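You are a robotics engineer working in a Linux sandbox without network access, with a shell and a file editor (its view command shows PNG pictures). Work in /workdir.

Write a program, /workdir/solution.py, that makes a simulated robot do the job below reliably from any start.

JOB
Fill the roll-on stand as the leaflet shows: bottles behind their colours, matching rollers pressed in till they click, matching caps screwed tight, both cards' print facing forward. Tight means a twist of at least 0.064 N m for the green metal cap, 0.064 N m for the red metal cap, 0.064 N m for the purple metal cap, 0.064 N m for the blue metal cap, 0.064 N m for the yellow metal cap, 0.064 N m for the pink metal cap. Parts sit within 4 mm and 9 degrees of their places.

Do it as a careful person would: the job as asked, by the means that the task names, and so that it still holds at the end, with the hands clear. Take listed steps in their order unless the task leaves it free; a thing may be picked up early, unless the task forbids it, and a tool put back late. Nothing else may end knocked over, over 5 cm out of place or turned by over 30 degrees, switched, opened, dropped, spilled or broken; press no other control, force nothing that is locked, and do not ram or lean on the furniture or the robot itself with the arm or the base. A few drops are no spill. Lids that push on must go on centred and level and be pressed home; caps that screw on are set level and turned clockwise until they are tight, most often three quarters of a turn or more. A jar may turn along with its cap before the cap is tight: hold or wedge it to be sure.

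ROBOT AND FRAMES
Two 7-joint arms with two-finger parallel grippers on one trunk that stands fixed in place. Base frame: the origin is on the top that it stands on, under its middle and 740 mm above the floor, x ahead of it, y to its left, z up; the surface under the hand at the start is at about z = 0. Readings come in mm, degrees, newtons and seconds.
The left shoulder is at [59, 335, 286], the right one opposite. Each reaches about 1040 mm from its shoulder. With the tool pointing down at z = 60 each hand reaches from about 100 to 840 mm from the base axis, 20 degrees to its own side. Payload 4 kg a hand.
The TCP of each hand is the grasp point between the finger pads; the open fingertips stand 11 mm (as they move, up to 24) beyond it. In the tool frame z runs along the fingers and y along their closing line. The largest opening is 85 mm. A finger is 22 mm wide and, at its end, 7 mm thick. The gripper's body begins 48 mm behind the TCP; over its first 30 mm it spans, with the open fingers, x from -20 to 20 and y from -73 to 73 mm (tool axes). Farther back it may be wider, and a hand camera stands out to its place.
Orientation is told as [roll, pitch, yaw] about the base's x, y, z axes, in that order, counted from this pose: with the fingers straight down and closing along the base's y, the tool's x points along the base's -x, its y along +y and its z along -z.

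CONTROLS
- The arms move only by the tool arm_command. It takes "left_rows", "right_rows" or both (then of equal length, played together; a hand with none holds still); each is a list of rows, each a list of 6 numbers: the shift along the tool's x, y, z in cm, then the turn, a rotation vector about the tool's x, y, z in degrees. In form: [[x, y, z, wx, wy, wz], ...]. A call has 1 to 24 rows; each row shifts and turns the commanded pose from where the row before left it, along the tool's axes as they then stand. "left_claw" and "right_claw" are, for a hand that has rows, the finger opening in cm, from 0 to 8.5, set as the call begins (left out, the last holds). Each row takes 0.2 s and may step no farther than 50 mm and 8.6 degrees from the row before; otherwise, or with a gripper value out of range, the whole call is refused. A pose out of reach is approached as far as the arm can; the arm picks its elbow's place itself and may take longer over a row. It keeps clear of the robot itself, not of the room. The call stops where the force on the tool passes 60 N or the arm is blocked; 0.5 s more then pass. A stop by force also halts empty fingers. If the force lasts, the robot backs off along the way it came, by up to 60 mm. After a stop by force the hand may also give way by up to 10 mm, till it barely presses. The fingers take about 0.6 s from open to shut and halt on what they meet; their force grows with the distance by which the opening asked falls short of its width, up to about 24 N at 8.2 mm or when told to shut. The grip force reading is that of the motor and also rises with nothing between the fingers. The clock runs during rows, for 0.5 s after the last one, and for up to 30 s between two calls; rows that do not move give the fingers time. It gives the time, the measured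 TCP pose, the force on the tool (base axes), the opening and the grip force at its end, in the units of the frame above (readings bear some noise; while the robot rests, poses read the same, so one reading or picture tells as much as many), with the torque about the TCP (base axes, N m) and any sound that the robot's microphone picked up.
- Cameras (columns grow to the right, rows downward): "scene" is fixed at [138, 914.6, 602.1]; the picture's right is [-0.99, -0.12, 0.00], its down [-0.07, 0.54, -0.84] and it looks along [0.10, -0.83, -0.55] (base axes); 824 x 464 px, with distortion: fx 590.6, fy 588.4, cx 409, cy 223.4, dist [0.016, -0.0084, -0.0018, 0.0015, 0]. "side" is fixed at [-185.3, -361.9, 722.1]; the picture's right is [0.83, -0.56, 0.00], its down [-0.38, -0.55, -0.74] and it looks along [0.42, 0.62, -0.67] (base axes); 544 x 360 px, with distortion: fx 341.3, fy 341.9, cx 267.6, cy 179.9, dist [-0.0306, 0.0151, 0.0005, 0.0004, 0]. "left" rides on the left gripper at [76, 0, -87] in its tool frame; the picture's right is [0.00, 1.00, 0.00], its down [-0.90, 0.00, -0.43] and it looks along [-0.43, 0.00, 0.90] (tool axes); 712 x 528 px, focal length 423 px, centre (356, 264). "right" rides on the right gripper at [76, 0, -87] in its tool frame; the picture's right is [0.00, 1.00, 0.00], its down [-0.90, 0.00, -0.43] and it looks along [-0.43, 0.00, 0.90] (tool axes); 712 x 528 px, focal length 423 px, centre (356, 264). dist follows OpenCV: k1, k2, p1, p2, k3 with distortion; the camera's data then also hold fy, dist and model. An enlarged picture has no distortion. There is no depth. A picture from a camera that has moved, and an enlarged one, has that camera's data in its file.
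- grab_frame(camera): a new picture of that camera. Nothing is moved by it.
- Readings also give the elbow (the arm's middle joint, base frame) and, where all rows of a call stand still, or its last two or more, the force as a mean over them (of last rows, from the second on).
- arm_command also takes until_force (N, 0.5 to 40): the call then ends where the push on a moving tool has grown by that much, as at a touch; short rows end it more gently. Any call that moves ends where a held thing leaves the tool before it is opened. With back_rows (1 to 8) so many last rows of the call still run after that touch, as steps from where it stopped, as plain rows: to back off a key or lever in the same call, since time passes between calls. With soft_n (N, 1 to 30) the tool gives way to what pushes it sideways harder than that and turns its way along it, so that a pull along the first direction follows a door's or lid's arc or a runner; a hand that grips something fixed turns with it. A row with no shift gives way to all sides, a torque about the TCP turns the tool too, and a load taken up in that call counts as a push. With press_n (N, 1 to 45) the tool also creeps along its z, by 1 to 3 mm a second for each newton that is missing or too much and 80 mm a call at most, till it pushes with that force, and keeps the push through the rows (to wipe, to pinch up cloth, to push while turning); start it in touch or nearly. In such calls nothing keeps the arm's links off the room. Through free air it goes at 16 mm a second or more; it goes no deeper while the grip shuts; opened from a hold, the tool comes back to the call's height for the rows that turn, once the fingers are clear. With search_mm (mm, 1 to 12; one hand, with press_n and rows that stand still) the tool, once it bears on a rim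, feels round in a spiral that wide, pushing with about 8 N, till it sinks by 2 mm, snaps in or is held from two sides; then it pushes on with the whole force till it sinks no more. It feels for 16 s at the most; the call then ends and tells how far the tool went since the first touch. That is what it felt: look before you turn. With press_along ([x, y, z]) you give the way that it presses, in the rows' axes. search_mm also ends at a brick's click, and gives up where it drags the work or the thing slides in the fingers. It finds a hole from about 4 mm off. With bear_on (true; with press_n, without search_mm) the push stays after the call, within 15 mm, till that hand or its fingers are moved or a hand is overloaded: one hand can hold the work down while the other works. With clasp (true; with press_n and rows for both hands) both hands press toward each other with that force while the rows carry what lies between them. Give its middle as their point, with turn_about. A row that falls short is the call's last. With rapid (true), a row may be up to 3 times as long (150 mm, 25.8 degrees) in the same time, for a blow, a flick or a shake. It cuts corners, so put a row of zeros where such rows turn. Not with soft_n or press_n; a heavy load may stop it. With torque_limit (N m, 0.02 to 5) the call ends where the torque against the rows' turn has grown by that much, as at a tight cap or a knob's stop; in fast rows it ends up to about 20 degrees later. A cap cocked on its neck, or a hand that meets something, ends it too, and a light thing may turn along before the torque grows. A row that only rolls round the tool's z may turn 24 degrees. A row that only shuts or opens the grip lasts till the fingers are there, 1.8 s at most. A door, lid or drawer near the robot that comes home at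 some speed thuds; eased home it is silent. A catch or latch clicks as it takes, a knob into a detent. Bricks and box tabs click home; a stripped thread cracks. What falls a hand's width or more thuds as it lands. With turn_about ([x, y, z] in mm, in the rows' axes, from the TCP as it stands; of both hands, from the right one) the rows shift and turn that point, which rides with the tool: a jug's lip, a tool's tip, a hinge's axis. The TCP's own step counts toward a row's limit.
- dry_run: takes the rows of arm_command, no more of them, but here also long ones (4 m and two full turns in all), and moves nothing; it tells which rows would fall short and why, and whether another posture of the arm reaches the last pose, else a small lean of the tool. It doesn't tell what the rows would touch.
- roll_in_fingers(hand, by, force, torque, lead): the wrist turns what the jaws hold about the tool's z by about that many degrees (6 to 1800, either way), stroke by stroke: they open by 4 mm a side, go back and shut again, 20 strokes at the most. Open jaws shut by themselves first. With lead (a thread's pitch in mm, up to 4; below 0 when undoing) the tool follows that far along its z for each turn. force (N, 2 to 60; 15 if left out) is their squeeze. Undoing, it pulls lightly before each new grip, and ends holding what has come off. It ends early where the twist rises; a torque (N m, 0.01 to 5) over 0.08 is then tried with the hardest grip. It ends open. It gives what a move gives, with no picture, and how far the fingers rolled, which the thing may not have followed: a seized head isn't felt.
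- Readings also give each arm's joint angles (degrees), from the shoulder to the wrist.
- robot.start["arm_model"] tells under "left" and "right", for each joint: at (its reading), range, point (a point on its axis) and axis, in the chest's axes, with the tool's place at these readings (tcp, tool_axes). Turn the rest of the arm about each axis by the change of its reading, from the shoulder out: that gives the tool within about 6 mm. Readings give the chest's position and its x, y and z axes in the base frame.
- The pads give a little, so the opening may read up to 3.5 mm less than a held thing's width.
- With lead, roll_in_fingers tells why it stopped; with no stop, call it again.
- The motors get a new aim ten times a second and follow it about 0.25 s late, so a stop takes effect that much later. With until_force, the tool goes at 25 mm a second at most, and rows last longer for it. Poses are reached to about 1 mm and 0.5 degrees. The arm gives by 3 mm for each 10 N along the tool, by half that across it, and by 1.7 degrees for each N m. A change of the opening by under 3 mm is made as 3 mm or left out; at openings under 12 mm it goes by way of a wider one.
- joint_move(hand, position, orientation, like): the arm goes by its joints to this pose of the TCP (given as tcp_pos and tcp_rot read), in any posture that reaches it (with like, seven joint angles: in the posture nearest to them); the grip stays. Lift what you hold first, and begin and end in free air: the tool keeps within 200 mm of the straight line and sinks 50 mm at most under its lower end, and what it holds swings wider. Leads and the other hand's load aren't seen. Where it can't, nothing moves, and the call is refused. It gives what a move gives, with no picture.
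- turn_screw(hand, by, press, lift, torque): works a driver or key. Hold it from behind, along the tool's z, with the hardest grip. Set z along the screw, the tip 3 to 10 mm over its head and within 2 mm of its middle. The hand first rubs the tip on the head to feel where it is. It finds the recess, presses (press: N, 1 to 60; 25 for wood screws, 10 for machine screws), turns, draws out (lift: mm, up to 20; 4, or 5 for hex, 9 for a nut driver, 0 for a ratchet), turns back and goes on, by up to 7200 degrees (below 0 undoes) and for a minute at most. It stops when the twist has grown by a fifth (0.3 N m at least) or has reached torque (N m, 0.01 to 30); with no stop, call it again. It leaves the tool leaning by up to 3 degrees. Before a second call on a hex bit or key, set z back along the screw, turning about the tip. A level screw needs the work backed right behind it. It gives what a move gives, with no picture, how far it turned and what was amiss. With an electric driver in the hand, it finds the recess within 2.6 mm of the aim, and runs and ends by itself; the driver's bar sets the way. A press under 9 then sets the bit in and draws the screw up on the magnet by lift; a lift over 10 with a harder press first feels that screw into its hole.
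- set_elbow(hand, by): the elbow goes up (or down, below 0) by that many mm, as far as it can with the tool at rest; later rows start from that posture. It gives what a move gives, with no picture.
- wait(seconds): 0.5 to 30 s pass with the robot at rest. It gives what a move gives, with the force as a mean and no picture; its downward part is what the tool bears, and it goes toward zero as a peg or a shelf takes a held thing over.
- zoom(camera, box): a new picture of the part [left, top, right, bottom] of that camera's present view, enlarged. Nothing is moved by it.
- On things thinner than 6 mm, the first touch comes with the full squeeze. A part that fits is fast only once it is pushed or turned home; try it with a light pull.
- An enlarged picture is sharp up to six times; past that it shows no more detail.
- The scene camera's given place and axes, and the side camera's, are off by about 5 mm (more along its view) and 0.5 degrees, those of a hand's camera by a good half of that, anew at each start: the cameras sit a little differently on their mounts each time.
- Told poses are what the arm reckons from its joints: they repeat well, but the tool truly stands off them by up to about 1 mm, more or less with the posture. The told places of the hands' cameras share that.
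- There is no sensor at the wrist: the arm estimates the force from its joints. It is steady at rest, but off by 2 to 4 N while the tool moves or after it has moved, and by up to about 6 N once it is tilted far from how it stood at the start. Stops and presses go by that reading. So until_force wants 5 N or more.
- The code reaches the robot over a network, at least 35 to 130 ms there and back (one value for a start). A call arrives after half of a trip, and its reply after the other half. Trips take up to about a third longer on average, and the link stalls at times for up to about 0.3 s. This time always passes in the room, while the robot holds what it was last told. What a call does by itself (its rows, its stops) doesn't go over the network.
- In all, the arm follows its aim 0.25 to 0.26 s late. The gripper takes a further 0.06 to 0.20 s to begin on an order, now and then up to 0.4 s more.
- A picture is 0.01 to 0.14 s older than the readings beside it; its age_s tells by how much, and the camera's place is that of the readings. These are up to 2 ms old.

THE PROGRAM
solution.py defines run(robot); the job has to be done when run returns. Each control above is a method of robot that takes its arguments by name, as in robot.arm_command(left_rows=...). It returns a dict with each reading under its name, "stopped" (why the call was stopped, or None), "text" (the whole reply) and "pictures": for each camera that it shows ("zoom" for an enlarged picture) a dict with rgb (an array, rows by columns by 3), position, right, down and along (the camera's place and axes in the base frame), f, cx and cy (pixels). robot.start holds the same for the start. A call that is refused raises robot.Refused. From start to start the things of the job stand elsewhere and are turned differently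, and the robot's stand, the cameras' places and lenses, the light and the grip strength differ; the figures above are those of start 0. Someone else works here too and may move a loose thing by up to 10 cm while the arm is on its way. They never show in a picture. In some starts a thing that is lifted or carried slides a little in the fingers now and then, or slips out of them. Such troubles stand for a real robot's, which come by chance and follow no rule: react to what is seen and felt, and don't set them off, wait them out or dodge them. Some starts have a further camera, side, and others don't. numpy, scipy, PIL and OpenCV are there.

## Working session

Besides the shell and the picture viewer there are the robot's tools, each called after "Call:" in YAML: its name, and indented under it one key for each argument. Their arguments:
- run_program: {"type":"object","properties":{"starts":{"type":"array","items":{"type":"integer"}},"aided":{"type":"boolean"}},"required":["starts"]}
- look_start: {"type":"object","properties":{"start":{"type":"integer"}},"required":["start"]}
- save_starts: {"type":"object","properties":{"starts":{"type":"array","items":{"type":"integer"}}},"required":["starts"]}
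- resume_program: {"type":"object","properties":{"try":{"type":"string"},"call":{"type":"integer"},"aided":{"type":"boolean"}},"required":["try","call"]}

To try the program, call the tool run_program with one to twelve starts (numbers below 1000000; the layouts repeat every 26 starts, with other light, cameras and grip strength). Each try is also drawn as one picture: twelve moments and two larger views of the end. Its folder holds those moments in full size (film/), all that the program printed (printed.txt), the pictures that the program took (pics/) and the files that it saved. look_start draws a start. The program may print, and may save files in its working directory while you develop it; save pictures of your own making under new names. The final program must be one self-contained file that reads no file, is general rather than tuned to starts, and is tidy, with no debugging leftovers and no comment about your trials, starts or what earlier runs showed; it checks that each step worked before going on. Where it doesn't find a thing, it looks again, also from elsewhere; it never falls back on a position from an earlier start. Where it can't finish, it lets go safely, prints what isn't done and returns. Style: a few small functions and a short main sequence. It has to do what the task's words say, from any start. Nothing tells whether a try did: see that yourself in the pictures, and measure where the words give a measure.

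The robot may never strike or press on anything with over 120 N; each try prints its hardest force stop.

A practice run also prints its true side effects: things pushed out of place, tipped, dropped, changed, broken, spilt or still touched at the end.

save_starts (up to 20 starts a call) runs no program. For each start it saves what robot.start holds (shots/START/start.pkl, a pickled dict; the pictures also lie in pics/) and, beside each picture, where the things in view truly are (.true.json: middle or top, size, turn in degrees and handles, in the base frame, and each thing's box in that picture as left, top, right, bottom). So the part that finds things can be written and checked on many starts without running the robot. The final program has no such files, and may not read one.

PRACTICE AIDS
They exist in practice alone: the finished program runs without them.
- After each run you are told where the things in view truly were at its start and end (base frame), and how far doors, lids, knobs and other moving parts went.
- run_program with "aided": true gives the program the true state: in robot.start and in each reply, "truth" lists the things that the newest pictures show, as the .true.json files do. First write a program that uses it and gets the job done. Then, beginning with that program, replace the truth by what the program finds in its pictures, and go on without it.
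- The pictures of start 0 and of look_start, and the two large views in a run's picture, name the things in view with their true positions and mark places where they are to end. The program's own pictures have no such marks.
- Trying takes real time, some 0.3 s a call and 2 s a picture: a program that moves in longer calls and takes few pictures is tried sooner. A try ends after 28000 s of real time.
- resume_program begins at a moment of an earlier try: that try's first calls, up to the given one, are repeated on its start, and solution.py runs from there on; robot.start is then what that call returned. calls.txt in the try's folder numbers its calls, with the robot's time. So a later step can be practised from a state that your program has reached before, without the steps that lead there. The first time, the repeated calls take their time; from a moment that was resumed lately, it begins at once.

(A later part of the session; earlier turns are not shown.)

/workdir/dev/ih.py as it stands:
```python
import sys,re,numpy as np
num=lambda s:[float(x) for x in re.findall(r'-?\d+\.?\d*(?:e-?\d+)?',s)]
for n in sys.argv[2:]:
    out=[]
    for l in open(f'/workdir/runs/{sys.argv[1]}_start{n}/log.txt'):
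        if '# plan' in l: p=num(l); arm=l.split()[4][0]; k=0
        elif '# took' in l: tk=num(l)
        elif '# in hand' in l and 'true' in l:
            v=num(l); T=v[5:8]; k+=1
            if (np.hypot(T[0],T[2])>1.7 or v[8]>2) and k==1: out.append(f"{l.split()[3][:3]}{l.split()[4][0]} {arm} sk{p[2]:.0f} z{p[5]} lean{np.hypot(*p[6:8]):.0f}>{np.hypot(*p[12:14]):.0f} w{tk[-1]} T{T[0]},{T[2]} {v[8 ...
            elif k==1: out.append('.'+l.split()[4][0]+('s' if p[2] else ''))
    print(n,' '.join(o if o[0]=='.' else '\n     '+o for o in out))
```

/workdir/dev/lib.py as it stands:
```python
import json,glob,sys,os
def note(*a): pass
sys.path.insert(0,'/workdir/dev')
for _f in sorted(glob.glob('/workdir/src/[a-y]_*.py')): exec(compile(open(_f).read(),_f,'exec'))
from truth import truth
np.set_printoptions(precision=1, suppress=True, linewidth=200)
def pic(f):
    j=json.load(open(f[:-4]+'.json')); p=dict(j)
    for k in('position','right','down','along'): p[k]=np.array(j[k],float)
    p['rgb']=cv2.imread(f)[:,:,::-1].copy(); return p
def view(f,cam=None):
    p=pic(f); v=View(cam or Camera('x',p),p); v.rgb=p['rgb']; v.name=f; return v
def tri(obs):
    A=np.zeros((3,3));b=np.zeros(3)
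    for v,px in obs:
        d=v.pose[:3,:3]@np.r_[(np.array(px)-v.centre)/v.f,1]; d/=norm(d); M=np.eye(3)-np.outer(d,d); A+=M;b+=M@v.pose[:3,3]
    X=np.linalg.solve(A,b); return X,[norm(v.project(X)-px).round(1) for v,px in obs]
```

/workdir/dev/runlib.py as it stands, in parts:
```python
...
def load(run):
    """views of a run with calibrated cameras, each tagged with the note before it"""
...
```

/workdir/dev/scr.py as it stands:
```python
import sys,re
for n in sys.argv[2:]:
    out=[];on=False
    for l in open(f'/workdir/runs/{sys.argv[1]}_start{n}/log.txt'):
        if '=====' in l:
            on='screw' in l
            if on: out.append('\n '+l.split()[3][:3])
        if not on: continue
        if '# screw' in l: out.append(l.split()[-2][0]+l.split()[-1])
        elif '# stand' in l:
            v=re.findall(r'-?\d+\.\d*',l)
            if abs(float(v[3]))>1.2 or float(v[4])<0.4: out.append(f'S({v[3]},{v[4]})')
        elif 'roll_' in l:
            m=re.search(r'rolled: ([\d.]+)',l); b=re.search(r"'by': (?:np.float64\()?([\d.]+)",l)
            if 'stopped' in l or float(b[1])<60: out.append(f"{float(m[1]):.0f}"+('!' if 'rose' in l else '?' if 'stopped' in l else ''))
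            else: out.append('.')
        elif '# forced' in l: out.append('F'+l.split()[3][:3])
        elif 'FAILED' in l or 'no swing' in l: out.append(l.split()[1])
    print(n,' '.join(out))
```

```bash
cd /workdir; cat src/e_cell.py src/f_scene.py
```

```text
# ---------------------------------------------------------------- both arms among the obstacles

ROBOT = np.vstack([balls(grid((60,), (-330, 330), range(10, 330, 20)), 50),
                   balls([(0, 0, 10), (0, 0, 30), (0, 0, 55), (-80, 0, 98)], [50, 48, 42, 36]),
                   balls(grid(range(-100, 61, 16), (-14, 14), (86,)), 21),
                   balls(np.linspace((0, 0, 100), (-160, 0, 750), 30), 26)])


def gap(some, others):
    distances = norm(some[:, None, :3] - others[:, :3], axis=2) - some[:, 3:] - others[:, 3]
    return distances.min(initial=999.0)


class Cell:
    """Plans and makes the moves of both arms among what is known to be in the way."""

    def __init__(self, robot, things):
        self.arms, self.things = [Arm(robot, "right"), Arm(robot, "left")], things
        self.ready, self.floor, self.fixed = self.arms, 0.0, ROBOT

    def solids(self, *left_out):
        return np.vstack([self.fixed] + [t.solid() for t in self.things if t.pose is not None and t not in left_out])

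    def clearance(self, arm, hand, opening, solids, load=NO_BALLS):
        """How far the arm stays from the solids at a pose; load is balls in the hand's frame."""
        elbow, boxes = arm.elbow_for(hand), hand_boxes(opening)
        middles, halves = boxes.mean(1), (boxes[:, 1] - boxes[:, 0]) / 2
        lowest = hand[2, 3] + middles @ np.r_[hand[2, 0], -abs(hand[2, 1]), hand[2, 2]] - halves @ abs(hand[2, :3])
        if elbow is None or (lowest < self.floor + np.array([0, 0, 5, 5, 5, 5])).any():
            return -999.0
        local = apply(inv(hand), solids[:, :3])
        near = norm(local + (0, 0, 90), axis=1) - solids[:, 3] < 290
        local, radii = local[near], solids[near, 3]
        mirrored = np.c_[local[:, 0], abs(local[:, 1]), local[:, 2]]
        outside = norm(np.maximum(abs(mirrored[:, None] - middles) - halves, 0), axis=2).min(1) - radii
        arm_balls = links(arm.shoulder, elbow, hand)
        tall = solids[solids[:, 2] + solids[:, 3] > arm_balls[:, 2].min() - 70]
        return min(outside.min(initial=999.0), gap(arm_balls, tall), gap(load, balls(local, radii)))

    def ways(self, arm, start, goal):
        """Ways from a posture to a pose, the low and plain ones first."""
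        here, end = arm.hand_at(*start), arm.posture(goal)
        lowest = 0 if norm((goal - here)[:2, 3]) < 40 else 120
        for back, lean, height, radius in product((0, 90), (1, 0), (lowest, 155, 200, 260, 330, 400), (999, 520, 300)):
            out, into = np.r_[arm.posture(here @ shift(z=-back))[:5], start[5]], arm.posture(goal @ shift(z=-back))
            vias = [np.r_[p[0], min(p[1], radius), max(p[2], height), p[3:5] * lean, p[5]] for p in (out, into)]
            stops = pairwise([start, out, *vias, into, end])
            yield [pose for a, b in stops if norm(b - a) > 1 for pose in arm.glide(a, b)][:-1] + [goal]

    def route(self, arm, goal, opening, solids, load=NO_BALLS, start=None):
        """The lowest clear way to a pose, as a list of poses, or None."""
        start, known = arm.posture(start), {}

        def room(pose):
            if (key := pose.round(2).tobytes()) not in known:
                known[key] = self.clearance(arm, pose, opening, solids, load)
            return known[key]

        first, last = room(arm.hand_at(*start)), room(goal)
        for path in self.ways(arm, start, goal) if last > 1.5 else ():
            if all(room(pose) >= min(14, last, max(first, min(first + 6 * (i - 2), 2))) - 1 for i, pose in enumerate(path)):
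                return path
        return None

    def other(self, arm):
        return self.arms[1 - self.arms.index(arm)]

    def make_way(self, arm, path):
        """Takes the other arm away from where this one is to go."""
        other, swept = self.other(arm), np.vstack([arm.body(pose) for pose in path[::-2]])
        room, now = gap(other.body(), swept), other.posture()
        if room > 30 or self.floor > 300:
            return
        options = []
        for around, (radius, height) in product(range(-30, 151, 20), ((290, 200), (370, 340), (470, 340))):
            posture = np.array([around * other.sign, radius, max(height, self.floor + 25), 0, 0, np.clip(now[5], -120, 120)])
            hand = other.hand_at(*posture)
            gained = gap(other.body(hand), swept)
            options.append((min(gained, 100) - other.effort(now, posture) - radius / 20, gained, hand))
        for _, gained, hand in sorted(options, key=lambda option: -option[0]):
            if gained > min(room - 30, 30) and self.travel(other, hand, beside=arm.body()):
                return

    def follow(self, arm, path, claw=None):
        """Goes along a path, and lifts the elbow again before the tool's turning draws it far aside."""
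        solids = np.vstack([self.solids(), self.other(arm).body()])
        while path:
            count = 0
            for pose, elbow in zip(path, arm.elbows_along(path)):
                planned = arm.elbow_for(pose)
                aside = 0 if planned is None else norm(elbow - planned)
                if aside > 170 or (aside > 25 and gap(links(arm.shoulder, elbow, pose, 0)[:14], solids) < 30):
                    break
                count += 1
            if not arm.move(path[:max(count, 1)], claw):
                return False
            path = path[max(count, 1):]
            arm.raise_elbow(15 if path else 70)
        return True

    def travel(self, arm, goal, claw=None, then=(), beside=None):
        """Goes to a pose, if the arm can get there and go on through the poses in then.

        The other arm makes way, unless the room that it needs is given in beside.
        """
        solids = np.vstack([self.solids(), NO_BALLS if beside is None else beside])
        path = self.route(arm, goal, max(arm.claw, arm.opening) if claw is None else claw, solids, arm.load)
        if path is None:
            return False
        if beside is None:
            self.make_way(arm, path + list(then))
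        return arm.can_follow(path + list(then)) and self.follow(arm, path, claw)

    def in_sight(self, eye, target, solids):
        solids = solids[(solids[:, 3] < 200) & (norm(solids[:, :3] - target, axis=1) > 22)]
        line = eye - target
        along = np.clip((solids[:, :3] - target) @ line / (line @ line), 0, 1)
        return (norm(solids[:, :3] - target - along[:, None] * line, axis=1) - solids[:, 3]).min() > 7

    def viewpoints(self, arm, points, distance, slant, side):
        """Poses from which the arm's camera takes in the points, each with its cost."""
        target, now = points.mean(0), arm.posture()
        for around, askew, tilt, steeper in product(range(0, 360, 30), (0, -50, 50), (0, -22, 22), (0, -10, 14)):
            hand = place(0, 0, 0, around + 180 + askew, tilt) @ DOWN
            eye = target + distance * place(0, 0, 0, around, slant + steeper)[:3, 2]
            hand[:3, 3] = eye - hand[:3, :3] @ MOUNT[:3, 3]
            local = apply(inv(hand @ MOUNT), points)
            u, v = (local[:, :2] / local[:, 2:]).T
            if abs(u).max() < 0.76 and -0.56 < v.min() and v.max() < 0.13 and arm.elbow_for(hand) is not None:
                posture = arm.posture(hand)
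                cost = arm.effort(now, posture) + abs(askew) / 12 + abs(tilt) / 4 + abs(steeper) / 3
                if abs(posture[5]) < 145:
                    yield cost + (0 if side is None else abs(wrap(around - side)) / 3), arm, hand

    def face(self, points, distance, arms=None, slant=28, side=None, through=()):
        """Brings a camera to where it sees the points from about that far; gives its arm, or None."""
        points, solids = np.reshape(points, (-1, 3)), self.solids()
        for farther in (1, 1.4, 2):
            options = [o for arm in arms or self.ready for o in self.viewpoints(arm, points, distance * farther, slant, side)]
            tries = 0
            for _, arm, hand in sorted(options, key=cost_of):
                if (tries < 6 and self.in_sight((hand @ MOUNT)[:3, 3], points.mean(0), self.solids(*through))
                        and self.clearance(arm, hand, max(arm.claw, arm.opening), solids, arm.load) > 14):
                    tries += 1
                    if self.travel(arm, hand):
                        return arm
        return None


# ---------------------------------------------------------------- finding the things

# Spots of the workplace in the leaflet's frame, each with the side from which it is looked at.
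OVERVIEW = [(270, -130, -90), (20, -130, -90), (-230, -110, -90), (-230, -300, 60), (20, -330, 90), (270, -320, 120)]
CLOSER = [(x, y, side + x / 3) for side in (0, 180) for x, y in grid(range(-300, 401, 175), (-90, -340))]


class Scene(Cell):
    """Finds the things of the job and keeps track of them."""

    def __init__(self, robot):
        self.stand = Thing(STAND, *COLOURS, name="stand")
        self.leaflet = Thing(LEAFLET, *COLOURS, name="leaflet")
        self.holder = Thing(HOLDER, "yellow", "wood", name="card holder")
        self.bottles, self.rollers, self.caps = (
            [Thing(kind, colour, seat=shift(*POCKETS[colour], height)) for colour in COLOURS]
            for kind, height in ((BOTTLE, 41.5), (ROLLER, 80), (CAP, 83)))
        self.cards = [Thing(HEADER, name="header card", base=self.holder, local=shift(0, 17, 80), seat=shift(0, 55.5, 83)),
                      Thing(PRICE, "yellow", name="price card", base=self.holder, local=shift(0, -17, 32), seat=shift(0, -60, 35))]
        self.parts = self.bottles + self.rollers + self.caps
        self.loose = [self.holder, Thing(RACK, "wood")] + self.parts
        super().__init__(robot, [self.stand, self.leaflet] + self.loose + self.cards)
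        self.first_views = [View(Camera(name, p), p) for name, p in robot.start["pictures"].items()]

    def may_lie_at(self, spot):
        """Whether a spot is in the workplace, and neither under the leaflet nor on the stand."""
        bench, stand = (apply(inv(thing.pose), (*spot, 0))[:2] for thing in (self.leaflet, self.stand))
        inside = (WORKPLACE[0] < bench).all() and (bench < WORKPLACE[1]).all()
        return inside and (bench[1] < 0 or abs(bench[0]) > 210) and (abs(stand) > (80, 68)).any()

    def views_of(self, spots, distance):
        for x, y, side in spots:
            arm = self.face((x, y, 0), distance, slant=40, side=side)
            if arm:
                yield arm.panorama()

    def on_bench(self, spots):
        pose = self.leaflet.pose
        return [(*apply(pose, (x, y, 0))[:2], side + bearing(pose[:3, 0])) for x, y, side in spots]

    def mind_neighbours(self):
        """Keeps out of the neighbours' room, except close round the things found in the workplace."""
        beside = balls(apply(self.leaflet.pose, BESIDE[:, :3]), BESIDE[:, 3])
        ours = np.vstack([NO_BALLS] + [thing.solid() for thing in self.loose if thing.pose is not None]) * (1, 1, 0, 1)
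        self.fixed = np.vstack([ROBOT] + [ball for ball in beside if gap(ours, ball[None] * (1, 1, 0, 1)) > 25])

    def find_furniture(self):
        """Finds the stand and the leaflet, looking round from high up if need be."""
        self.floor, views = 315, self.first_views
        for arm in self.arms:
            arm.straighten()
        more = self.views_of(grid((300, 450), (0, -400, 300), (180,)), 600)
        while views:
            for thing in (self.stand, self.leaflet):
                if thing.pose is None:
                    thing.put(find_pattern(thing, views))
            if self.stand.pose is not None and self.leaflet.pose is not None:
                return True
            views = list(islice(more, 1))
        return False

    def calibrate(self, arm):
        """Finds how the camera sits on the hand, by rolling the hand round above the stand's labels."""
        middle = self.stand.pose[:3, 3] + STAND_TOP * UP
        for tilt in (0, 20, -20, 35):
            axis = place(*middle, bearing(arm.shoulder - middle), tilt)
            poses = [axis @ place(0, 0, height, spin) @ DOWN for height, spin in
                     ((180, -110), (180, 0), (180, 110), (85, 110), (85, 0), (85, -110))]
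            if all(arm.elbow_for(pose) is not None for pose in poses):
                break
        views = [arm.picture(self.stand.points(), 12) for pose in poses if self.travel(arm, pose)]
        stand = find_pattern(self.stand, views[-1:])
        if len(views) < 4 or stand is None:
            return False

        def shape(x, view):
            sag = x[9:].reshape(-1, 3)[views.index(view)]
            remount = view.pose @ inv(shift(*x[3:6]) @ turn(*x[6:9])) @ inv(view.pose)
            return apply(remount @ shift(*sag) @ stand @ place(x[0], x[1], 0, x[2]), LABELS)

        spread = [9, 9, 9, 3, 3, 3, 0.5, 0.5, 0.5] + [0.15] * 3 * len(views)
        x, shares = fit(shape, COLOURS, np.zeros(len(spread)), spread, views, (14, 6, 3, 1.5))
        note('calibrate', arm.side, x[:9].round(2).tolist(), x[9:].round(1).tolist(), shares.round(2).tolist())
        self.stand.put(stand @ place(x[0], x[1], 0, x[2]))
        if shares.min() > 0.4:
            arm.camera.offset = arm.camera.offset @ shift(*x[3:6]) @ turn(*x[6:9])
        return shares.min() > 0.4

    def locate(self, thing, views, more):
        """Finds a thing in the views; looks closer at what might be it, and takes more views."""
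        checked = []
        while True:
            found = sorted(sightings(thing, views, self.may_lie_at), key=lambda f: -f[0])
            note('locate', thing.name, [(round(float(s), 2), p[:2, 3].round().tolist()) for s, p in found[:3]])
            if found and found[0][0] > (0.6 if len(thing.colours) > 1 else 0.75):
                thing.put(found[0][1])
                return True
            doubtful = [pose for score, pose in found if score > 0.25 and len(checked) < 6
                        and sum(norm(pose[:2, 3] - spot) < 25 for spot in checked) < 2]
            if doubtful:
                pose = doubtful[0]
                checked.append(pose[:2, 3])
                side = bearing(-pose[:3, 1]) + 60 * (len(checked) % 2) - 30
                arm = self.face(apply(pose, thing.kind.pieces), 280, slant=36, side=side, through=[self.holder] + self.cards)
                views += [arm.picture(apply(pose, thing.kind.pieces), 40)] if arm else []
            elif fresh := list(islice(more, 1)):
                views += fresh
            else:
                return False

    def survey(self):
        if not self.find_furniture():
            return False
        self.floor = 175
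        self.mind_neighbours()
        views = list(self.views_of(self.on_bench(OVERVIEW), 450))
        for thing in (self.stand, self.leaflet):
            pose = find_pattern(thing, views)
            if pose is not None:
                thing.put(refit(thing, pose, views)[0])
        more = self.views_of(self.on_bench(CLOSER), 360)
        self.locate(self.holder, views, more)
        self.floor = 75
        self.ready = [arm for arm in self.arms if self.calibrate(arm) or self.calibrate(arm)]
        for thing in self.loose[1:] if self.ready else ():
            self.locate(thing, views, more)
        self.floor = 0
        self.mind_neighbours()
        return bool(self.ready)

    def look_for(self, thing, spot):
        """Finds a thing anew: first round the spot where it was last, then all over the workplace."""
        thing.put(None)
        self.floor, side = 75, bearing(-self.leaflet.pose[:3, 1])
        more = chain(self.views_of([(*spot[:2], side + a) for a in (40, -60, 160)], 330),
                     self.views_of(self.on_bench(OVERVIEW + CLOSER), 400))
        if thing is self.stand:
            poses = (find_pattern(thing, [view]) for view in more)
            thing.put(next((pose for pose in poses if pose is not None), None))
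        else:
            self.locate(thing, list(islice(more, 2)), more)
        self.floor = 0
        return thing.pose is not None

    def check(self, arm, thing):
        """Takes a thing's exact place from where the camera is; False if it isn't about there."""
        view = arm.picture(thing.points(), 14)
        lying = abs(thing.pose[2, 2]) < 0.5 and thing.kind is not BOTTLE
        pose, (share,) = right_way_round(thing, thing.pose, view) if lying else refit(thing, thing.pose, [view])
        note('check', thing.name, pose[:3, 3], (pose - thing.pose)[:3, 3], rotation_vector(pose @ inv(thing.pose)), round(share, 2))
        if share > 0.5:
            thing.put(above(pose, thing.pose[2, 3] - pose[2, 3]))
        return share > 0.5

    def inspect(self, thing):
        """Has a close look at a thing, and looks for it if it has gone."""
        for _ in range(3):
            if thing.pose is not None:
                side = bearing(-thing.pose[:3, 1]) if thing is self.holder else None
                slant = 32 if thing.kind in (BOTTLE, HOLDER) else 12
                arm = self.face(thing.points(), 240, slant=slant, side=side, through=[thing] + self.cards * (thing is self.holder))
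                if arm is None or self.check(arm, thing):
                    return True
            if not self.look_for(thing, thing.last_seen):
                return False
        return False

    def check_stand(self, arm):
        """Takes the stand's exact place from its labels and bottles; False if it isn't about there."""
        pose = above(self.stand.pose, -self.stand.pose[2, 3])
        bottles = [bottle for bottle in self.bottles if bottle.base is self.stand]
        view = arm.picture(self.stand.points(), 16)

        def shape(x, view):
            stand = nudged(pose, x[:3], turn(z=x[3]))
            return pieces(*apply(stand, LABELS), *(view.outline(BOTTLE, stand @ b.local)[0] for b in bottles))

        colours = COLOURS + tuple(bottle.colours[0] for bottle in bottles)
        x, (share,) = fit(shape, colours, np.zeros(4), (1.5, 1.5, 0.12, 1.5), [view], (5, 2, 1))
        note('stand', x, round(share, 2))
        if share > 0.2:
            self.stand.put(nudged(pose, x[:3] * (1, 1, 0), turn(z=x[3])))
        return share > 0.2
```

```bash
cd /workdir; cat src/g_job.py
```

```text
# ---------------------------------------------------------------- picking and placing

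HOVER = 45.0
HOPS = [(0, 0), (1, 0), (-1, 0), (0, 1), (0, -1), (2, 0), (-2, 0), (1, 1), (-1, -1), (1, -1), (-1, 1), (3, 0), (-3, 0)]


class Handler(Scene):
    """Takes things up and sets them down."""

    def cost_at(self, arm, hand, opening, solids):
        """How awkward it is to come straight down to a pose and work there; infinite if it can't be."""
        if arm.elbow_for(hand) is None:
            return np.inf
        _, radius, _, *lean, spin = arm.posture(hand)
        spin = max(abs(spin), abs(arm.twist(hand)))
        room = self.clearance(arm, hand, opening, solids) if spin < 163 else 0
        room = room > 1.5 and min(room, *(self.clearance(arm, above(hand, h), opening, solids) for h in (20, HOVER)))
        return 60 / room + max(spin - 120, 0) / 2 + max(radius - 620, 0) / 5 + norm(lean) / 6 if room > 1.5 else np.inf

    def stack(self, thing):
        """The thing and the parts of its colour in the stand."""
        return [thing] + [part for part in self.parts if part.base is self.stand and part.colours == thing.colours]

    def stances(self, arm, thing, grip, poses, spare):
        """The ways to hold the thing by a grip at one of the poses: cost, hand pose and that pose."""
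        on_top = len(poses) == 1 and poses[0][2, 3] > 70 and thing in self.parts
        solids = self.solids(*self.stack(thing)) if on_top else self.solids(thing)
        grips = np.array([turn(z=360 * i / thing.kind.turns) @ grip for i in range(thing.kind.turns)])
        found = [(self.cost_at(arm, hand, thing.kind.opening(grip) + spare, solids), hand, pose)
                 for pose in poses for hand in pose @ grips if abs(hand[2, 1]) < 0.2 and hand[2, 2] < -0.5]
        return [stance for stance in found if stance[0] < np.inf]

    def plans(self, thing, goals):
        """Ways to take the thing and bring it to one of the goals, the best first.

        A part that lies may be taken a little askew: the jaws turn it as they shut.
        """
        plans, skews = [], (0, 20, -20) if abs(thing.pose[2, 2]) < 0.5 else (0,)
        for arm, grip in product(self.ready, thing.kind.grips):
            picks = [(cost + abs(skew), hand, skew) for skew in skews
                     for cost, hand, _ in self.stances(arm, thing, grip, [swung(thing.pose, skew)], 14)]
            puts = self.stances(arm, thing, grip, goals, 9) if picks else []
            now, ways = arm.posture(), []
            for (a, pick, skew, first), (b, put, _, second) in product(*([(*s, arm.posture(s[1])) for s in found] for found in (picks, puts))):
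                ways.append((a + b + (arm.effort(now, first) + arm.effort(first, second)) / 3, arm, pick, put, skew))
            plans += sorted(ways, key=cost_of)[:40:13]
        return sorted(plans, key=cost_of)

    def free_places(self, thing, tried):
        """Poses for the thing on the open table, near the stand and away from the spots tried."""
        spots, solids = apply(self.leaflet.pose, grid(range(-300, 401, 40), range(-480, -40, 40), (10,))), self.solids(thing)
        spots = [s for s in spots if gap(balls([s], 0), solids) > 42 and gap(balls([s], 0), ROBOT) > 110
                 and all(norm((s - t)[:2]) > 50 for t in tried)]
        spots.sort(key=lambda spot: norm(spot - thing.last_seen) + norm(spot - self.stand.last_seen))
        return [place(x, y, height, yaw, pitch) for height, pitch in thing.kind.rests
                for x, y, _ in spots[:60:2 if pitch else 6] for yaw in range(0, 360, 45 if pitch else 360)]

    def handy_places(self, thing, poses):
        """Those of the poses from which the thing is easily brought to its seat, some for each arm."""
        places = []
        for arm, (_, some) in product(self.ready, [(up, list(some)) for up, some in groupby(poses, lambda pose: pose[2, 2] > 0.5)]):
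            options = []
            for grip in thing.kind.grips:
                puts = self.stances(arm, thing, grip, [self.seat(thing)], 9)
                picks = self.stances(arm, thing, grip, some, 14) if puts else []
                options += [(cost + min(map(cost_of, puts)), pose) for cost, _, pose in picks]
            places += list({id(pose): pose for _, pose in sorted(options, key=cost_of)}.values())[:2 + len(some) // 20]
        return places

    def goals(self, thing, tried):
        """Where to bring the thing: to its seat, else to a handy place, else to any free one."""
        yield [self.seat(thing)]
        free = self.free_places(thing, tried)
        yield self.handy_places(thing, free)
        yield free[::3]

    def seat(self, thing):
        return self.stand.pose @ thing.seat

    def approach(self, thing, goals):
        """Brings a hand over the thing, such that it can go on to one of the goals; gives the arm, its grip and the skew."""
        for cost, arm, pick, put, skew in self.plans(thing, goals)[:20]:
            grip, hover = inv(swung(thing.pose, skew)) @ pick, above(pick, HOVER)
            width = thing.kind.opening(grip)
            onward = self.route(arm, above(put, HOVER), width, self.solids(thing), thing.solid(inv(grip)), hover)
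            if onward and self.travel(arm, hover, width + 14, [pick, hover] + onward + [put]):
                note('plan', thing.name, arm.side, round(cost), width, skew, arm.posture(pick), arm.posture(put))
                return arm, grip, skew
            note('no way', thing.name, arm.side, round(cost), bool(onward), arm.posture(pick), arm.posture(put))
        return None

    def take(self, thing, arm, grip, skew):
        """Grips the thing from where the hand hovers and lifts it; gives its pose in the hand, or None."""
        planned, arm.width = thing.pose, thing.kind.opening(grip)
        if not self.check(arm, thing.base or thing) or norm(rotation_vector(inv(planned) @ thing.pose)) > 25:
            return None
        pick = swung(thing.pose, skew) @ grip
        if self.cost_at(arm, pick, arm.width + 11, self.solids(thing)) == np.inf:
            return None
        if arm.move([above(pick, HOVER), above(pick, 12)], until_force=10) and arm.move([pick], until_force=10):
            arm.settle(pick)
            error = inv(arm.pose) @ pick
            arm.grip(0)
            note('took', thing.name, error[:3, 3], rotation_vector(error), arm.opening)
            if arm.holds():
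                held = shift(error[0, 3], 0, error[2, 3]) @ turn(y=rotation_vector(error)[1]) @ inv(grip)
                thing.put(None)
                arm.load = thing.solid(held)
                arm.move([above(pick, HOVER)])
                return held
            arm.grip(arm.width + 14)
        arm.move([above(pick, HOVER)])
        return None

    def in_hand(self, arm, thing, held):
        """The thing's pose in the hand, taken anew from a picture if it has slid in the fingers."""
        if not thing.colours:
            return held
        view = arm.picture(apply(arm.pose @ held, thing.kind.pieces), 14)

        def slid(x):
            return nudged(held, (x[0], 0, x[1]), turn(y=x[2]))

        x, (share,) = fit(lambda x, view: view.outline(thing.kind, arm.pose @ slid(x)), thing.colours,
                          np.zeros(3), (2, 2, 4), [view])
        note('in hand', thing.name, x, round(share, 2), round(view.share(view.outline(thing.kind, arm.pose @ held), thing.colours), 2), true_in_hand(arm, thing, held))
        return slid(x) if share > 0.4 and norm(x / (1.2, 1.8, 3)) > 1 else held

    def bring(self, arm, thing, held, goals):
        """Carries the thing high over one of the goals; gives that and the turn that it has there."""
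        now = arm.posture()
        options = [(cost + arm.effort(now, arm.posture(hand)) / 3, hand, goal)
                   for cost, hand, goal in self.stances(arm, thing, inv(held), goals, 9)]
        for (_, hand, goal), high in product(sorted(options, key=cost_of)[:8], (True, False)):
            height = 100 if high and thing.kind.depth > 20 else thing.kind.depth + 18
            if arm.holds() and self.travel(arm, above(hand, height), then=[hand]):
                return goal, inv(goal) @ hand @ held
        return None, None

    def lower(self, arm, hand, depth):
        """Feels its way down the last stretch to a pose; gives how far above it the hand is held up."""
        arm.move([above(hand, depth + 4)], until_force=10)
        arm.settle(above(hand, depth + 4))
        free = arm.pose[2, 3] - arm.aim[2, 3]
        for height in np.r_[depth - 0.5:depth - 5:-2, depth - 7.5:0:-3.5, -0.5:-9:-2]:
            if height < arm.aim[2, 3] - hand[2, 3] - 0.9:
                if not arm.play([above(hand, height)]) or arm.pose[2, 3] - arm.aim[2, 3] - free > 1.7:
                    break
        note('lowered to', round(arm.pose[2, 3] - hand[2, 3], 1), 'aim', round(arm.aim[2, 3] - hand[2, 3], 1))
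        return arm.pose[2, 3] - hand[2, 3]

    def let_go(self, arm):
        arm.load = NO_BALLS
        arm.play([above(arm.aim, arm.pose[2, 3] - arm.aim[2, 3])], arm.width + 9, rest=2)
        arm.move([above(arm.aim, HOVER)])

    def line_up(self, arm, thing, held):
        """Brings the thing just over its seat, wherever the stand now is; gives the hand's pose for the seat."""
        for _ in range(4):
            goal, turned = self.bring(arm, thing, held, [self.seat(thing)])
            if goal is None:
                break
            if self.check_stand(arm):
                arm.move([above(self.seat(thing) @ turned @ inv(held), thing.kind.depth + 14)], until_force=10)
                before, held = held, self.in_hand(arm, thing, held)
                if arm.holds() and self.check_stand(arm) and norm(rotation_vector(before @ inv(held))) < 12:
                    return self.seat(thing) @ turned @ inv(held), held
            elif not self.look_for(self.stand, self.stand.last_seen):
                break
        return None, held

    def insert(self, arm, thing, hand):
        """Sets the thing into its seat, feeling round for the opening if need be."""
        across = np.cross(hand[:3, 1], UP)
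        for x, y in HOPS:
            height = self.lower(arm, shift(*0.8 * (x * across + y * hand[:3, 1])) @ hand, thing.kind.depth)
            if not arm.holds():
                return False
            if height < (3 if thing.kind in (ROLLER, CAP) else 10):
                thing.put(self.seat(thing), self.stand)
                self.let_go(arm)
                if thing.colours:
                    view = arm.picture(thing.points(), 14)
                    pose, shares = refit(thing, thing.pose, [view], (1, 1, 1, 5))
                    note('seated', thing.name, (pose - thing.pose)[:3, 3], shares * 10)
                return True
            arm.move([above(arm.aim, hand[2, 3] + thing.kind.depth + 4 - arm.aim[2, 3])])
        return False

    def set_down(self, arm, thing, held, goals):
        """Puts what the hand holds at one of the goals, or takes note that it has been lost."""
        goal, turned = self.bring(arm, thing, held, goals) if arm.holds() else (None, None)
        if goal is not None:
            self.lower(arm, goal @ turned @ inv(held), 3)
        else:
            note('LOST', thing.name, arm.opening, arm.pose[:3, 3])
        thing.last_seen = arm.pose[:3, 3]
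        thing.put(goal)
        self.let_go(arm)

    def deliver(self, thing):
        """Brings a thing to its seat, by way of a better place on the table if need be."""
        tried = []
        for _ in range(8):
            if not self.inspect(thing.base or thing):
                return False
            for detour, goals in enumerate(self.goals(thing, tried[1:])):
                if plan := self.approach(thing, goals):
                    break
            else:
                return False
            tried += [thing.last_seen] * bool(detour)
            home, held = thing.pose, self.take(thing, *plan)
            if held is not None:
                hand, held = (None, held) if detour else self.line_up(plan[0], thing, held)
                if hand is not None and self.insert(plan[0], thing, hand):
                    return True
                self.set_down(plan[0], thing, held, goals if detour else [home])
        return False
```

```bash
cd /workdir; cat src/h_steps.py src/i_main.py dev/hooks.py
```

```text
# ---------------------------------------------------------------- pressing and screwing

THREAD, TWIST = 720.0, 0.075  # how far a cap turns to its seat, and the twist (N m) that counts as tight


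class Job(Handler):
    """The steps of the job."""

    def over(self, part, height, yaw, tilt=0):
        return shift(*self.seat(part)[:2, 3], height) @ place(0, 0, 0, yaw, tilt) @ DOWN

    def swings(self, part, height, opening, tilts, span):
        """Ways to work over a seated part: an arm, its tilt and a clear run of falling yaws."""
        solids, found = self.solids(*self.stack(part)), []
        for arm, tilt in product(self.ready, tilts):
            yaws = bearing(arm.shoulder - self.seat(part)[:3, 3]) + np.arange(135, -136, -15)
            costs = [self.cost_at(arm, self.over(part, height, yaw, tilt), opening, solids) for yaw in yaws]
            ways = []
            for count in {span, span // 2 + 1}:
                for i in range(len(yaws) - count + 1):
                    way = arm.effort(arm.posture(), arm.posture(self.over(part, height, yaws[i + count // 2], tilt)))
                    ways.append((max(costs[i:i + count]) + way / 3 - 3 * count, arm, tilt, yaws[i:i + count]))
            found += sorted(ways, key=cost_of)[:15:5]
        return [way[1:] for way in sorted(found, key=cost_of) if way[0] < np.inf]

    def press(self, roller):
        """Presses a roller home with the shut fingertips."""
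        for arm, tilt, (yaw,) in self.swings(roller, 88, 0, (0, 15, -15), 1)[:10]:
            if self.travel(arm, self.over(roller, 115, yaw, tilt), 0, [self.over(roller, 80, yaw, tilt)]):
                if not self.check_stand(arm):
                    self.look_for(self.stand, self.stand.last_seen)
                    continue
                hand = self.over(roller, 96, yaw, tilt)
                arm.move([hand])
                arm.play([hand], rest=9, press_n=21, press_along=(-UP @ hand[:3, :3]).round(3).tolist())
                clicked, height = "snap" in arm.text, arm.pose[2, 3]
                note('pressed', roller.name, clicked, round(height, 1))
                arm.play([above(hand, 30)])
                arm.aim = arm.pose
                if clicked or abs(height - 88) < 1:
                    roller.put(above(roller.pose, -2), self.stand)
                    return True
        return False

    def wind_back(self, arm, cap, yaw, turned):
        """Turns the open fingers round a cap to where a stroke begins; False if the stand has gone."""
        height, now = 83 - PITCH * min(turned, THREAD) / 360, yaw + wrap(bearing(-arm.aim[:3, 0]) - yaw + 90) - 90
        if not arm.move([self.over(cap, height, a) for a in np.linspace(now, yaw, 2 + int(abs(yaw - now) / 20))]):
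            return False
        arm.raise_elbow(60)
        found = 0 < turned < THREAD - 60 or self.check_stand(arm)
        arm.settle(self.over(cap, height, yaw))
        return found

    def tighten(self, arm, cap, yaws):
        """Turns a cap until the twist holds out twice running, then on till the fingers slip on it."""
        turned, stops, arm.width = 0, 0, CAP.width
        while turned < 1.7 * THREAD and self.wind_back(arm, cap, yaws[0], turned):
            if stops == 2:
                arm.grip(0)
                pressed = above(arm.aim, -4.5)  # the push keeps the stand from turning along
                tight = arm.holds() and arm.play([pressed, pressed @ turn(z=25)])
                note('forced', tight, arm.pose[2, 3] - pressed[2, 3], true_turn(arm, cap))
                return tight
            stroke = min(yaws[0] - yaws[-1], max(THREAD - 30 - turned, 50))
            stops = stops + 1 if arm.roll(stroke, TWIST) else 0
            turned += stroke
            note('rolled', turned, stops, true_turn(arm, cap) if turned > 650 else '')
            if arm.opening < CAP.width:
                break
        return False

    def screw(self, cap):
        """Screws a cap tight."""
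        for arm, _, yaws in self.swings(cap, 80, 30, (0,), 9)[:6]:
            stroke = [self.over(cap, 80, yaw) for yaw in yaws]
            if self.travel(arm, above(stroke[0], 35), 28, stroke):
                note('screw', cap.name, arm.side, len(yaws))
                if not self.check_stand(arm):
                    self.look_for(self.stand, self.stand.last_seen)
                    continue
                arm.move([above(self.over(cap, 80, yaws[0]), 35)])
                tight = self.tighten(arm, cap, yaws)
                self.let_go(arm)
                if tight:
                    cap.put(above(cap.pose, -PITCH * THREAD / 360), self.stand)
                return tight
            note('no swing', arm.side, yaws[0])
        return False

    def fill(self):
        """Goes through the steps in the leaflet's order; gives what isn't done."""
        undone, held_up = [], set()
        for step, things, done in ((self.deliver, self.bottles, "set in"), (self.deliver, self.rollers, "set on"),
                                   (self.press, self.rollers, "pressed in"), (self.deliver, self.caps, "set on"),
                                   (self.screw, self.caps, "screwed tight"), (self.deliver, self.cards, "set in")):
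            blocked = [thing for thing in things if thing in self.parts and thing.colours in held_up]
            left = [thing for thing in things if thing not in blocked]
            for _ in range(2):
                left = [thing for thing in left if not logged(self, step, thing)]
            held_up |= {thing.colours for thing in left}
            undone += [f"the {thing.name} isn't {done}" for thing in blocked + left]
        return undone


def run(robot):
    job = Job(robot)
    undone = job.fill() if job.survey() else ["everything, as the stand or the leaflet wasn't found"]
    job.face(job.stand.points(), 400, slant=35, side=bearing(-job.stand.pose[:3, 1]), through=job.things).picture(job.stand.points(), 90)
    for what in undone:
        print("Not done:", what)


import time as _t, pickle as _pk
np.set_printoptions(precision=1, suppress=True, linewidth=200)
LIMIT=globals().get('LIMIT',3300)
class _Spy:
    def __init__(s, robot): s.r=robot; s.start=robot.start; s.t=0; s.n=0; s.t0=_t.time(); s.log=open('log.txt','w'); s.truth={}; s.Refused=robot.Refused
    def __getattr__(s, name):
        def call(**k):
            if s.n>4500 or _t.time()-s.t0>LIMIT: print('WATCHDOG'); raise SystemExit
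            t=_t.time(); r=getattr(s.r,name)(**k); s.t=r.get('time',s.t)
            s.n+=1; side=k.get('hand') or ('left' if 'left_rows' in k else 'right')
            extra=[l[:260] for l in r['text'].split('\n') if not l.startswith(('left_','right_','chest','time','left joints','right joints','hardest','stops so','right hand out of reach, app','left hand out of reach, app'))]
            if name in('zoom','grab_frame'): line=f"{k}"
            elif name=='dry_run': line=side[0]+' '+r['text'][:200]
            else: line=f"{side[0]} n{len(k.get(side+'_rows',[]))} p{np.array(r[side+'_tcp_pos'])} r{np.array(r[side+'_tcp_rot']).round()} F{r[side+'_contact_force'][2]} w{r[side+'_opening']} J{np.array(r[side+'_joint angles']).round()} { {a:b for a,b in k.items() if 'rows' not in a} or ''} {extra or ''}"
            s.log.write(f"[{s.t:.1f}] {name[:5]} {line}\n"); s.log.flush()
            for x in r.get('truth') or []: s.truth[x['name']]=x
            return r
        return call
_run=run
def run(robot):
    global SPY
    if 'arm_model' in robot.start and robot.start.get('time',0)<1: _pk.dump(robot.start,open('start.pkl','wb'))
    SPY=_Spy(robot); t=_t.time(); c=_t.process_time()
    try: _run(SPY)
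    except Exception:
        import traceback; print(traceback.format_exc()[-700:])
    finally: print('real',round(_t.time()-t),'cpu',round(_t.process_time()-c))
def note(*a):
    SPY.log.write('   # '+' '.join(map(str,a))+'\n'); SPY.log.flush()

def save(job,f=None):
    st=dict(poses={t.name:t.pose for t in job.things},off={a.side:a.camera.offset for a in job.arms},slip={a.side:a.slip for a in job.arms},
        things={t.name:(t.base and t.base.name,t.local,t.last_seen) for t in job.things},gains={a.side:a.camera.gains for a in job.arms},
        aim={a.side:(a.aim,a.claw) for a in job.arms},ready=[a.side for a in job.ready])
    _pk.dump(st,open(f or f'state{SPY.n}.pkl','wb')); note('call',SPY.n)
def _true(thing):
    n=thing.name.replace('bottle','roll-on bottle').replace('roller','roller insert').replace('cap','metal cap')
    return SPY.truth.get(n)
def true_in_hand(arm,thing,held):
    t=_true(thing)
    return t and ('true',apply(inv(arm.pose),t['centre'])-held[:3,3],t['tilt'])
def true_turn(arm,cap):
    if not SPY.truth or cap.colours[0] not in('green','red'): return ''
    arm.picture(apply(arm.pose,[(0,0,0)]),60); c=_true(cap); b=SPY.truth[cap.colours[0]+' roll-on bottle']
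    return c and (c['centre'][2],wrap(c['yaw']-b['yaw']),b['yaw'],SPY.truth['roll-on stand']['yaw'])
def logged(job,step,t):
    if not globals().get('SAVED'): save(job,'found.pkl'); globals()['SAVED']=1
    note('=====',step.__name__,t.name); save(job); ok=step(t)
    if not ok: note('FAILED',step.__name__,t.name); print('failed',step.__name__,t.name,round(SPY.t))
    return ok
```

```bash
cd /workdir; export OMP_NUM_THREADS=1; ls shots | tr '\n' ' '; echo; ls runs | tail -20 | tr '\n' ' '; echo; python3 - <<'E'
import json,glob,numpy as np
for s in range(26):
    T={}
    for f in glob.glob(f'shots/{s}/pics/*.true.json'):
        d=json.load(open(f)); d=d if isinstance(d,list) else d.get('things',d)
        for x in d: T[x['name']]=x
    st=T.get('roll-on stand')
    if not st: print(s,'none',list(T)[:4]); continue
    c=np.array(st['centre'][:2]); yaw=st['yaw']; 
    out=[]
    for y0 in (yaw,yaw+90):
        a=np.radians(y0); R=np.array([[np.cos(a),-np.sin(a)],[np.sin(a),np.cos(a)]])
        P=np.array([(x,y) for y in (26,-22) for x in (-48,0,48)])@R.T+c
        r=np.linalg.norm(P-(60,-330),axis=1); l=np.linalg.norm(P-(60,330),axis=1)
        out.append((round(r.min()),round(l[r.argmin()]),round(l.min())))
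    print(s,c,yaw,st.get('size'),out)
E
python3 dev/ih.py 030 17 19 | cut -c1-150 | head -60
```

```text
0 1 10 100021 11 12 13 14 15 16 17 18 19 2 20 21 22 23 24 25 26 3 4 47 5 52 6 7 8 9 
026_start4 026_start5 026_start7 026_start9 027_start0 027_start6 028_start0 029_start0 030_start11 030_start12 030_start13 030_start14 030_start15 030_start17 030_start18 030_start19 030_start20 030_start21 030_start22 030_start8 
0 [299. 186.] -85.0 [160.0, 136.0, 32.0] [(516, 294, 234), (527, 257, 225)]
1 [237. 235.] -130.0 [160.0, 136.0, 32.0] [(538, 223, 175), (554, 245, 150)]
2 [236. 235.] 143.0 [160.0, 136.0, 32.0] [(552, 246, 150), (538, 224, 177)]
3 [255. 142.] -89.0 [160.0, 136.0, 32.0] [(458, 293, 222), (473, 257, 219)]
4 [238.  46.] 23.0 [160.0, 136.0, 32.0] [(366, 353, 305), (365, 380, 284)]
5 [262. 121.] -136.0 [160.0, 136.0, 32.0] [(440, 320, 269), (457, 339, 244)]
6 [265.  99.] -46.0 [160.0, 136.0, 32.0] [(440, 358, 261), (423, 336, 283)]
7 [229. 176.] -90.0 [160.0, 136.0, 32.0] [(481, 250, 181), (499, 214, 176)]
8 [269. 192.] -47.0 [160.0, 136.0, 32.0] [(523, 294, 199), (509, 266, 218)]
9 [ 311. -308.] -89.0 [160.0, 136.0, 32.0] [(230, 678, 633), (203, 691, 645)]
10 [ 282. -322.] -71.0 [160.0, 136.0, 32.0] [(191, 641, 641), (169, 665, 663)]
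11 [264. 241.] -138.0 [160.0, 136.0, 32.0] [(552, 233, 186), (565, 260, 170)]
12 [293. 142.] -90.0 [160.0, 136.0, 32.0] [(474, 317, 253), (487, 280, 246)]
13 [255. 247.] -113.0 [160.0, 136.0, 32.0] [(560, 243, 190), (585, 261, 165)]
14 [242. 116.] -80.0 [160.0, 136.0, 32.0] [(429, 314, 228), (438, 281, 236)]
15 [256. 233.] -160.0 [160.0, 136.0, 32.0] [(546, 211, 171), (545, 243, 170)]
16 [254. 198.] -127.0 [160.0, 136.0, 32.0] [(509, 263, 213), (529, 283, 187)]
17 [ 249. -342.] -87.0 [160.0, 136.0, 32.0] [(168, 694, 647), (140, 663, 663)]
18 [316.  95.] -90.0 [160.0, 136.0, 32.0] [(444, 367, 300), (454, 331, 295)]
19 [280. 141.] -152.0 [160.0, 136.0, 32.0] [(466, 302, 255), (474, 329, 237)]
20 [253. 239.] -60.0 [160.0, 136.0, 32.0] [(553, 245, 162), (550, 211, 166)]
21 [ 211. -487.] -97.0 [160.0, 136.0, 32.0] [(172, 778, 778), (164, 793, 793)]
22 [201. 133.] 6.0 [160.0, 136.0, 32.0] [(446, 243, 198), (430, 275, 188)]
23 [220. 131.] -92.0 [160.0, 136.0, 32.0] [(436, 281, 205), (455, 246, 205)]
24 [275. 152.] -92.0 [160.0, 136.0, 32.0] [(475, 296, 234), (491, 259, 225)]
25 [252. 186.] -102.0 [160.0, 136.0, 32.0] [(500, 246, 203), (524, 210, 186)]
17 .b .b .b .b 
     pinb r sk0 z38.2 lean20>20 w20.0 T1.7,2.4 0° est0.9,2.1 
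     yelb r sk0 z38.0 lean20>20 w20.0 T1.6,0.7 0° est1.1,0.2 .r .r .r .r .r .c
19 .b 
     redb r sk0 z38.2 lean20>20 w20.0 T0.6,3.3 1° est0.4,0.2 
     purb r sk0 z38.2 lean0>0 w20.0 T1.0,3.4 0° est0.1,2.5 .b .b 
     pinb l sk0 z38.3 lean0>0 w20.0 T0.6,5.4 1° est2.3,1.8 .r .r .r .r .r .c .c
```

```bash
cd /workdir; cat dev/mock.py | head -90; cat dev/res.py; python3 dev/scr.py 030 8 | cut -c1-170 | head -24
```

```text
"""offline planner test: kinematics only"""
from lib import *
import lib,pickle,time,re
LOG=[]
def note(*a): LOG.append(' '.join(map(str,a)))
lib.note=note; lib.true_in_hand=lambda *a:''; lib.true_turn=lambda *a:''; lib.save=lambda *a:None
def logged(job,step,t):
    note('=====',step.__name__,t.name); return step(t)
lib.logged=logged
class Mock:
    def __init__(s,n):
        s.start=pickle.load(open(f'/workdir/shots/{n}/start.pkl','rb')); s.t=0; s.worst=999; s.rolls=0; s.raises=0
    def bind(s,job):
        s.job=job; s.A={a.side:a for a in job.arms}; s.q={k:np.array(a.joints,float) for k,a in s.A.items()}; s.P={k:a.pose@TO_TCP for k,a in s.A.items()}; s.w={k:85 for k in s.A}
    def fk(s,k,q):
        m=s.A[k].model; T=shift(z=286)
        for p,ax,an in zip(m['point'],m['axis'],q-m['at']): T=T@shift(*p)@turn(*ax/norm(ax)*an)@shift(*-p)
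        T0=shift(*m['tcp']); T0[:3,:3]=m['tool_axes'].T; return T@T0
    def ik(s,k,q,G,null=None):
        for _ in range(3):
            C=s.fk(k,q); pts,ax=s.A[k].skeleton(q); J=np.c_[np.cross(ax,pts[7]-pts[:7])*np.pi/180,ax].T
            q=q+np.linalg.pinv(J)@np.r_[(G-C)[:3,3],rotation_vector(G@inv(C))]
        return q
    def sim(s,k,rows,real):
        q,P=s.q[k],s.P[k]; ok=True; R=s.A[k].model['range']
        for r in rows:
            r=np.array(r); n=int(max(norm(r[:3])/5,norm(r[3:])/9))+1; P0=P
            for i in range(1,n+1):
                P=P0@shift(*r[:3]*10*i/n)@turn(*r[3:]*i/n); q=s.ik(k,q,P)
                if (q<R[:,0]).any() or (q>R[:,1]).any(): ok=False; s.why=q.round()
                if real:
                    L=links(s.A[k].shoulder,s.A[k].skeleton(q)[0][3],P@inv(TO_TCP),0)
                    o=s.job.other(s.A[k]); g=min(gap(L[:14],s.job.leaflet.solid()) if s.job.leaflet.pose is not None else 999,gap(L,o.body())+20)
                    if g<10: note('CLOSE',k,round(g),round(gap(L,o.body())),q.round())
                    s.worst=min(s.worst,g)
        if real:
            s.q[k],s.P[k]=q,P; s.t+=.2*len(rows)+.6
            if not ok: note('LIMIT',k,s.why)
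        return ok
    def reply(s,text=''):
        r=dict(text=text,stopped=None,time=s.t)
        for k in s.A:
            M=s.P[k]@inv(DOWN); r[k+'_tcp_pos']=M[:3,3]
            r[k+'_tcp_rot']=np.degrees([np.arctan2(M[2,1],M[2,2]),-np.arcsin(M[2,0]),np.arctan2(M[1,0],M[0,0])])
            r[k+'_contact_force']=[0,0,0]; r[k+'_opening']=s.w[k]; r[k+'_joint angles']=s.q[k]; r[k+'_elbow']=s.A[k].skeleton(s.q[k])[0][3]
        return r
    def arm_command(s,**a):
        k='left' if 'left_rows' in a else 'right'; s.sim(k,a[k+'_rows'],1)
        if k+'_claw' in a: s.w[k]=a[k+'_claw']*10 or s.A[k].width
        return s.reply('snap')
    def dry_run(s,**a):
        k='left' if 'left_rows' in a else 'right'; ok=s.sim(k,a[k+'_rows'],0)
        if not ok: note('dry',s.why)
        return dict(text='' if ok else 'fall short')
    def set_elbow(s,hand,by):
        q=s.q[hand]; s.t+=1.8; s.raises+=1
        for _ in range(80):
            pts,ax=s.A[hand].skeleton(q); n=np.linalg.svd(np.c_[np.cross(ax,pts[7]-pts[:7])*np.pi/180,ax].T)[2][-1]*3
            c=max((q+n,q-n),key=lambda c:s.A[hand].skeleton(c)[0][3,2]); R=s.A[hand].model['range']
            if s.A[hand].skeleton(c)[0][3,2]<=pts[3,2]+.02 or (c<R[:,0]).any() or (c>R[:,1]).any(): break
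            q=s.ik(hand,c,s.P[hand])
        s.q[hand]=q; return s.reply()
    def joint_move(s,hand,position,orientation,like):
        G=place(*position,orientation[2])@DOWN; q=np.array(like)
        for _ in range(3): q=s.ik(hand,q,G)
        s.q[hand],s.P[hand]=q,G; return s.reply()
    def roll_in_fingers(s,hand,by,**k):
        s.sim(hand,[[0,0,0,0,0,by]],1); s.t+=5; s.w[hand]=28; return s.reply('rose to the torque')
def setup(n,seed=0):
    R=Mock(n); job=Job(R); R.bind(job); rng=np.random.default_rng(seed+n)
    fs=sorted(f for f in glob.glob(f'/workdir/runs/*_start*/found.pkl') if int(re.search(r'start(\d+)',f)[1])%26==n and f>'/workdir/runs/027')
    if fs:
        F=pickle.load(open(fs[-1],'rb'))['poses']
        for t in [job.stand,job.leaflet]+job.loose: t.put(F[t.name])
    else:
        T=truth(n); job.leaflet.put(find_pattern(job.leaflet,job.first_views)); job.stand.put(find_pattern(job.stand,job.first_views))
        h=T['header card']; job.holder.put(place(*h['centre'][:2],0,h['yaw'])@shift(0,-17,0))
        for t in job.parts:
            x=T.get(t.name.replace('bottle','roll-on bottle').replace('roller','roller insert').replace('cap','metal cap'))
            if x: t.put(place(*x['centre'][:2],t.kind.rests[-1][0],x['yaw']-90,90) if x['tilt']>45 else place(*x['centre'][:2],t.kind.rests[0][0],x['yaw']))
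        for t in job.parts:
            while t.pose is None:
                p=apply(job.leaflet.pose,(rng.uniform(-250,350),rng.uniform(-380,-40),10))
                if gap(balls([p],0),job.solids())>28: h,pitch=t.kind.rests[rng.integers(len(t.kind.rests))]; t.put(place(*p[:2],h,rng.uniform(0,360),pitch))
    job.mind_neighbours(); job.check=lambda *a:True; job.check_stand=lambda *a:True; job.in_hand=lambda a,t,h:h
    job.lower=lambda arm,hand,d:(arm.move([hand]),0)[1]
    for a in job.arms: a.picture=lambda *a:None; a.straighten()
    job.look_for=lambda *a:False
    lib.refit=lambda t,p,*a:(p,np.ones(1))
    return R,job

def resumed(robot, run, state):
    """a Job as it stood at a saved moment"""
    import pickle
    st=pickle.load(open(f'/workdir/runs/{run}/{state}.pkl','rb')); now=robot.start
    n=int(run.split('start')[1])
    first=pickle.load(open(f'/workdir/runs/{run}/start.pkl','rb')) if __import__('os').path.exists(f'/workdir/runs/{run}/start.pkl') else pickle.load(open(f'/workdir/shots/{n}/start.pkl','rb'))
    robot.start=first; job=Job(robot); names={t.name:t for t in job.things}
    for a in job.arms:
        a.read(now); a.aim=a.pose; a.claw=a.opening; a.camera.offset=st['off'][a.side]; a.slip=st['slip'][a.side]
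        if 'aim' in st: a.aim,a.claw=st['aim'][a.side]
    if 'things' in st:
        for t in job.things: b,t.local,t.last_seen=st['things'][t.name]; t.base=b and names[b]
        job.ready=[a for a in job.arms if a.side in st['ready']]
    else:
        for t in [job.stand,job.leaflet]+job.loose: t.put(st['poses'][t.name])
    job.mind_neighbours()
    return job
8 
 gre r9 . . . . . . 28! 2! F3.3 
 red r9 . . . . . . 27! 9! F4.0 
 pur r9 . . . . . . 22! 2! S(-2.3,0.58) F3.3 
 blu r9 . . . . . . 22! 3! S(-5.8,0.5) F3.3 
 yel r9 . . . . . . 21! 2! S(-3.,0.48) F3.6 
 pin r9 . . . . . . 22! 3! F3.6
```

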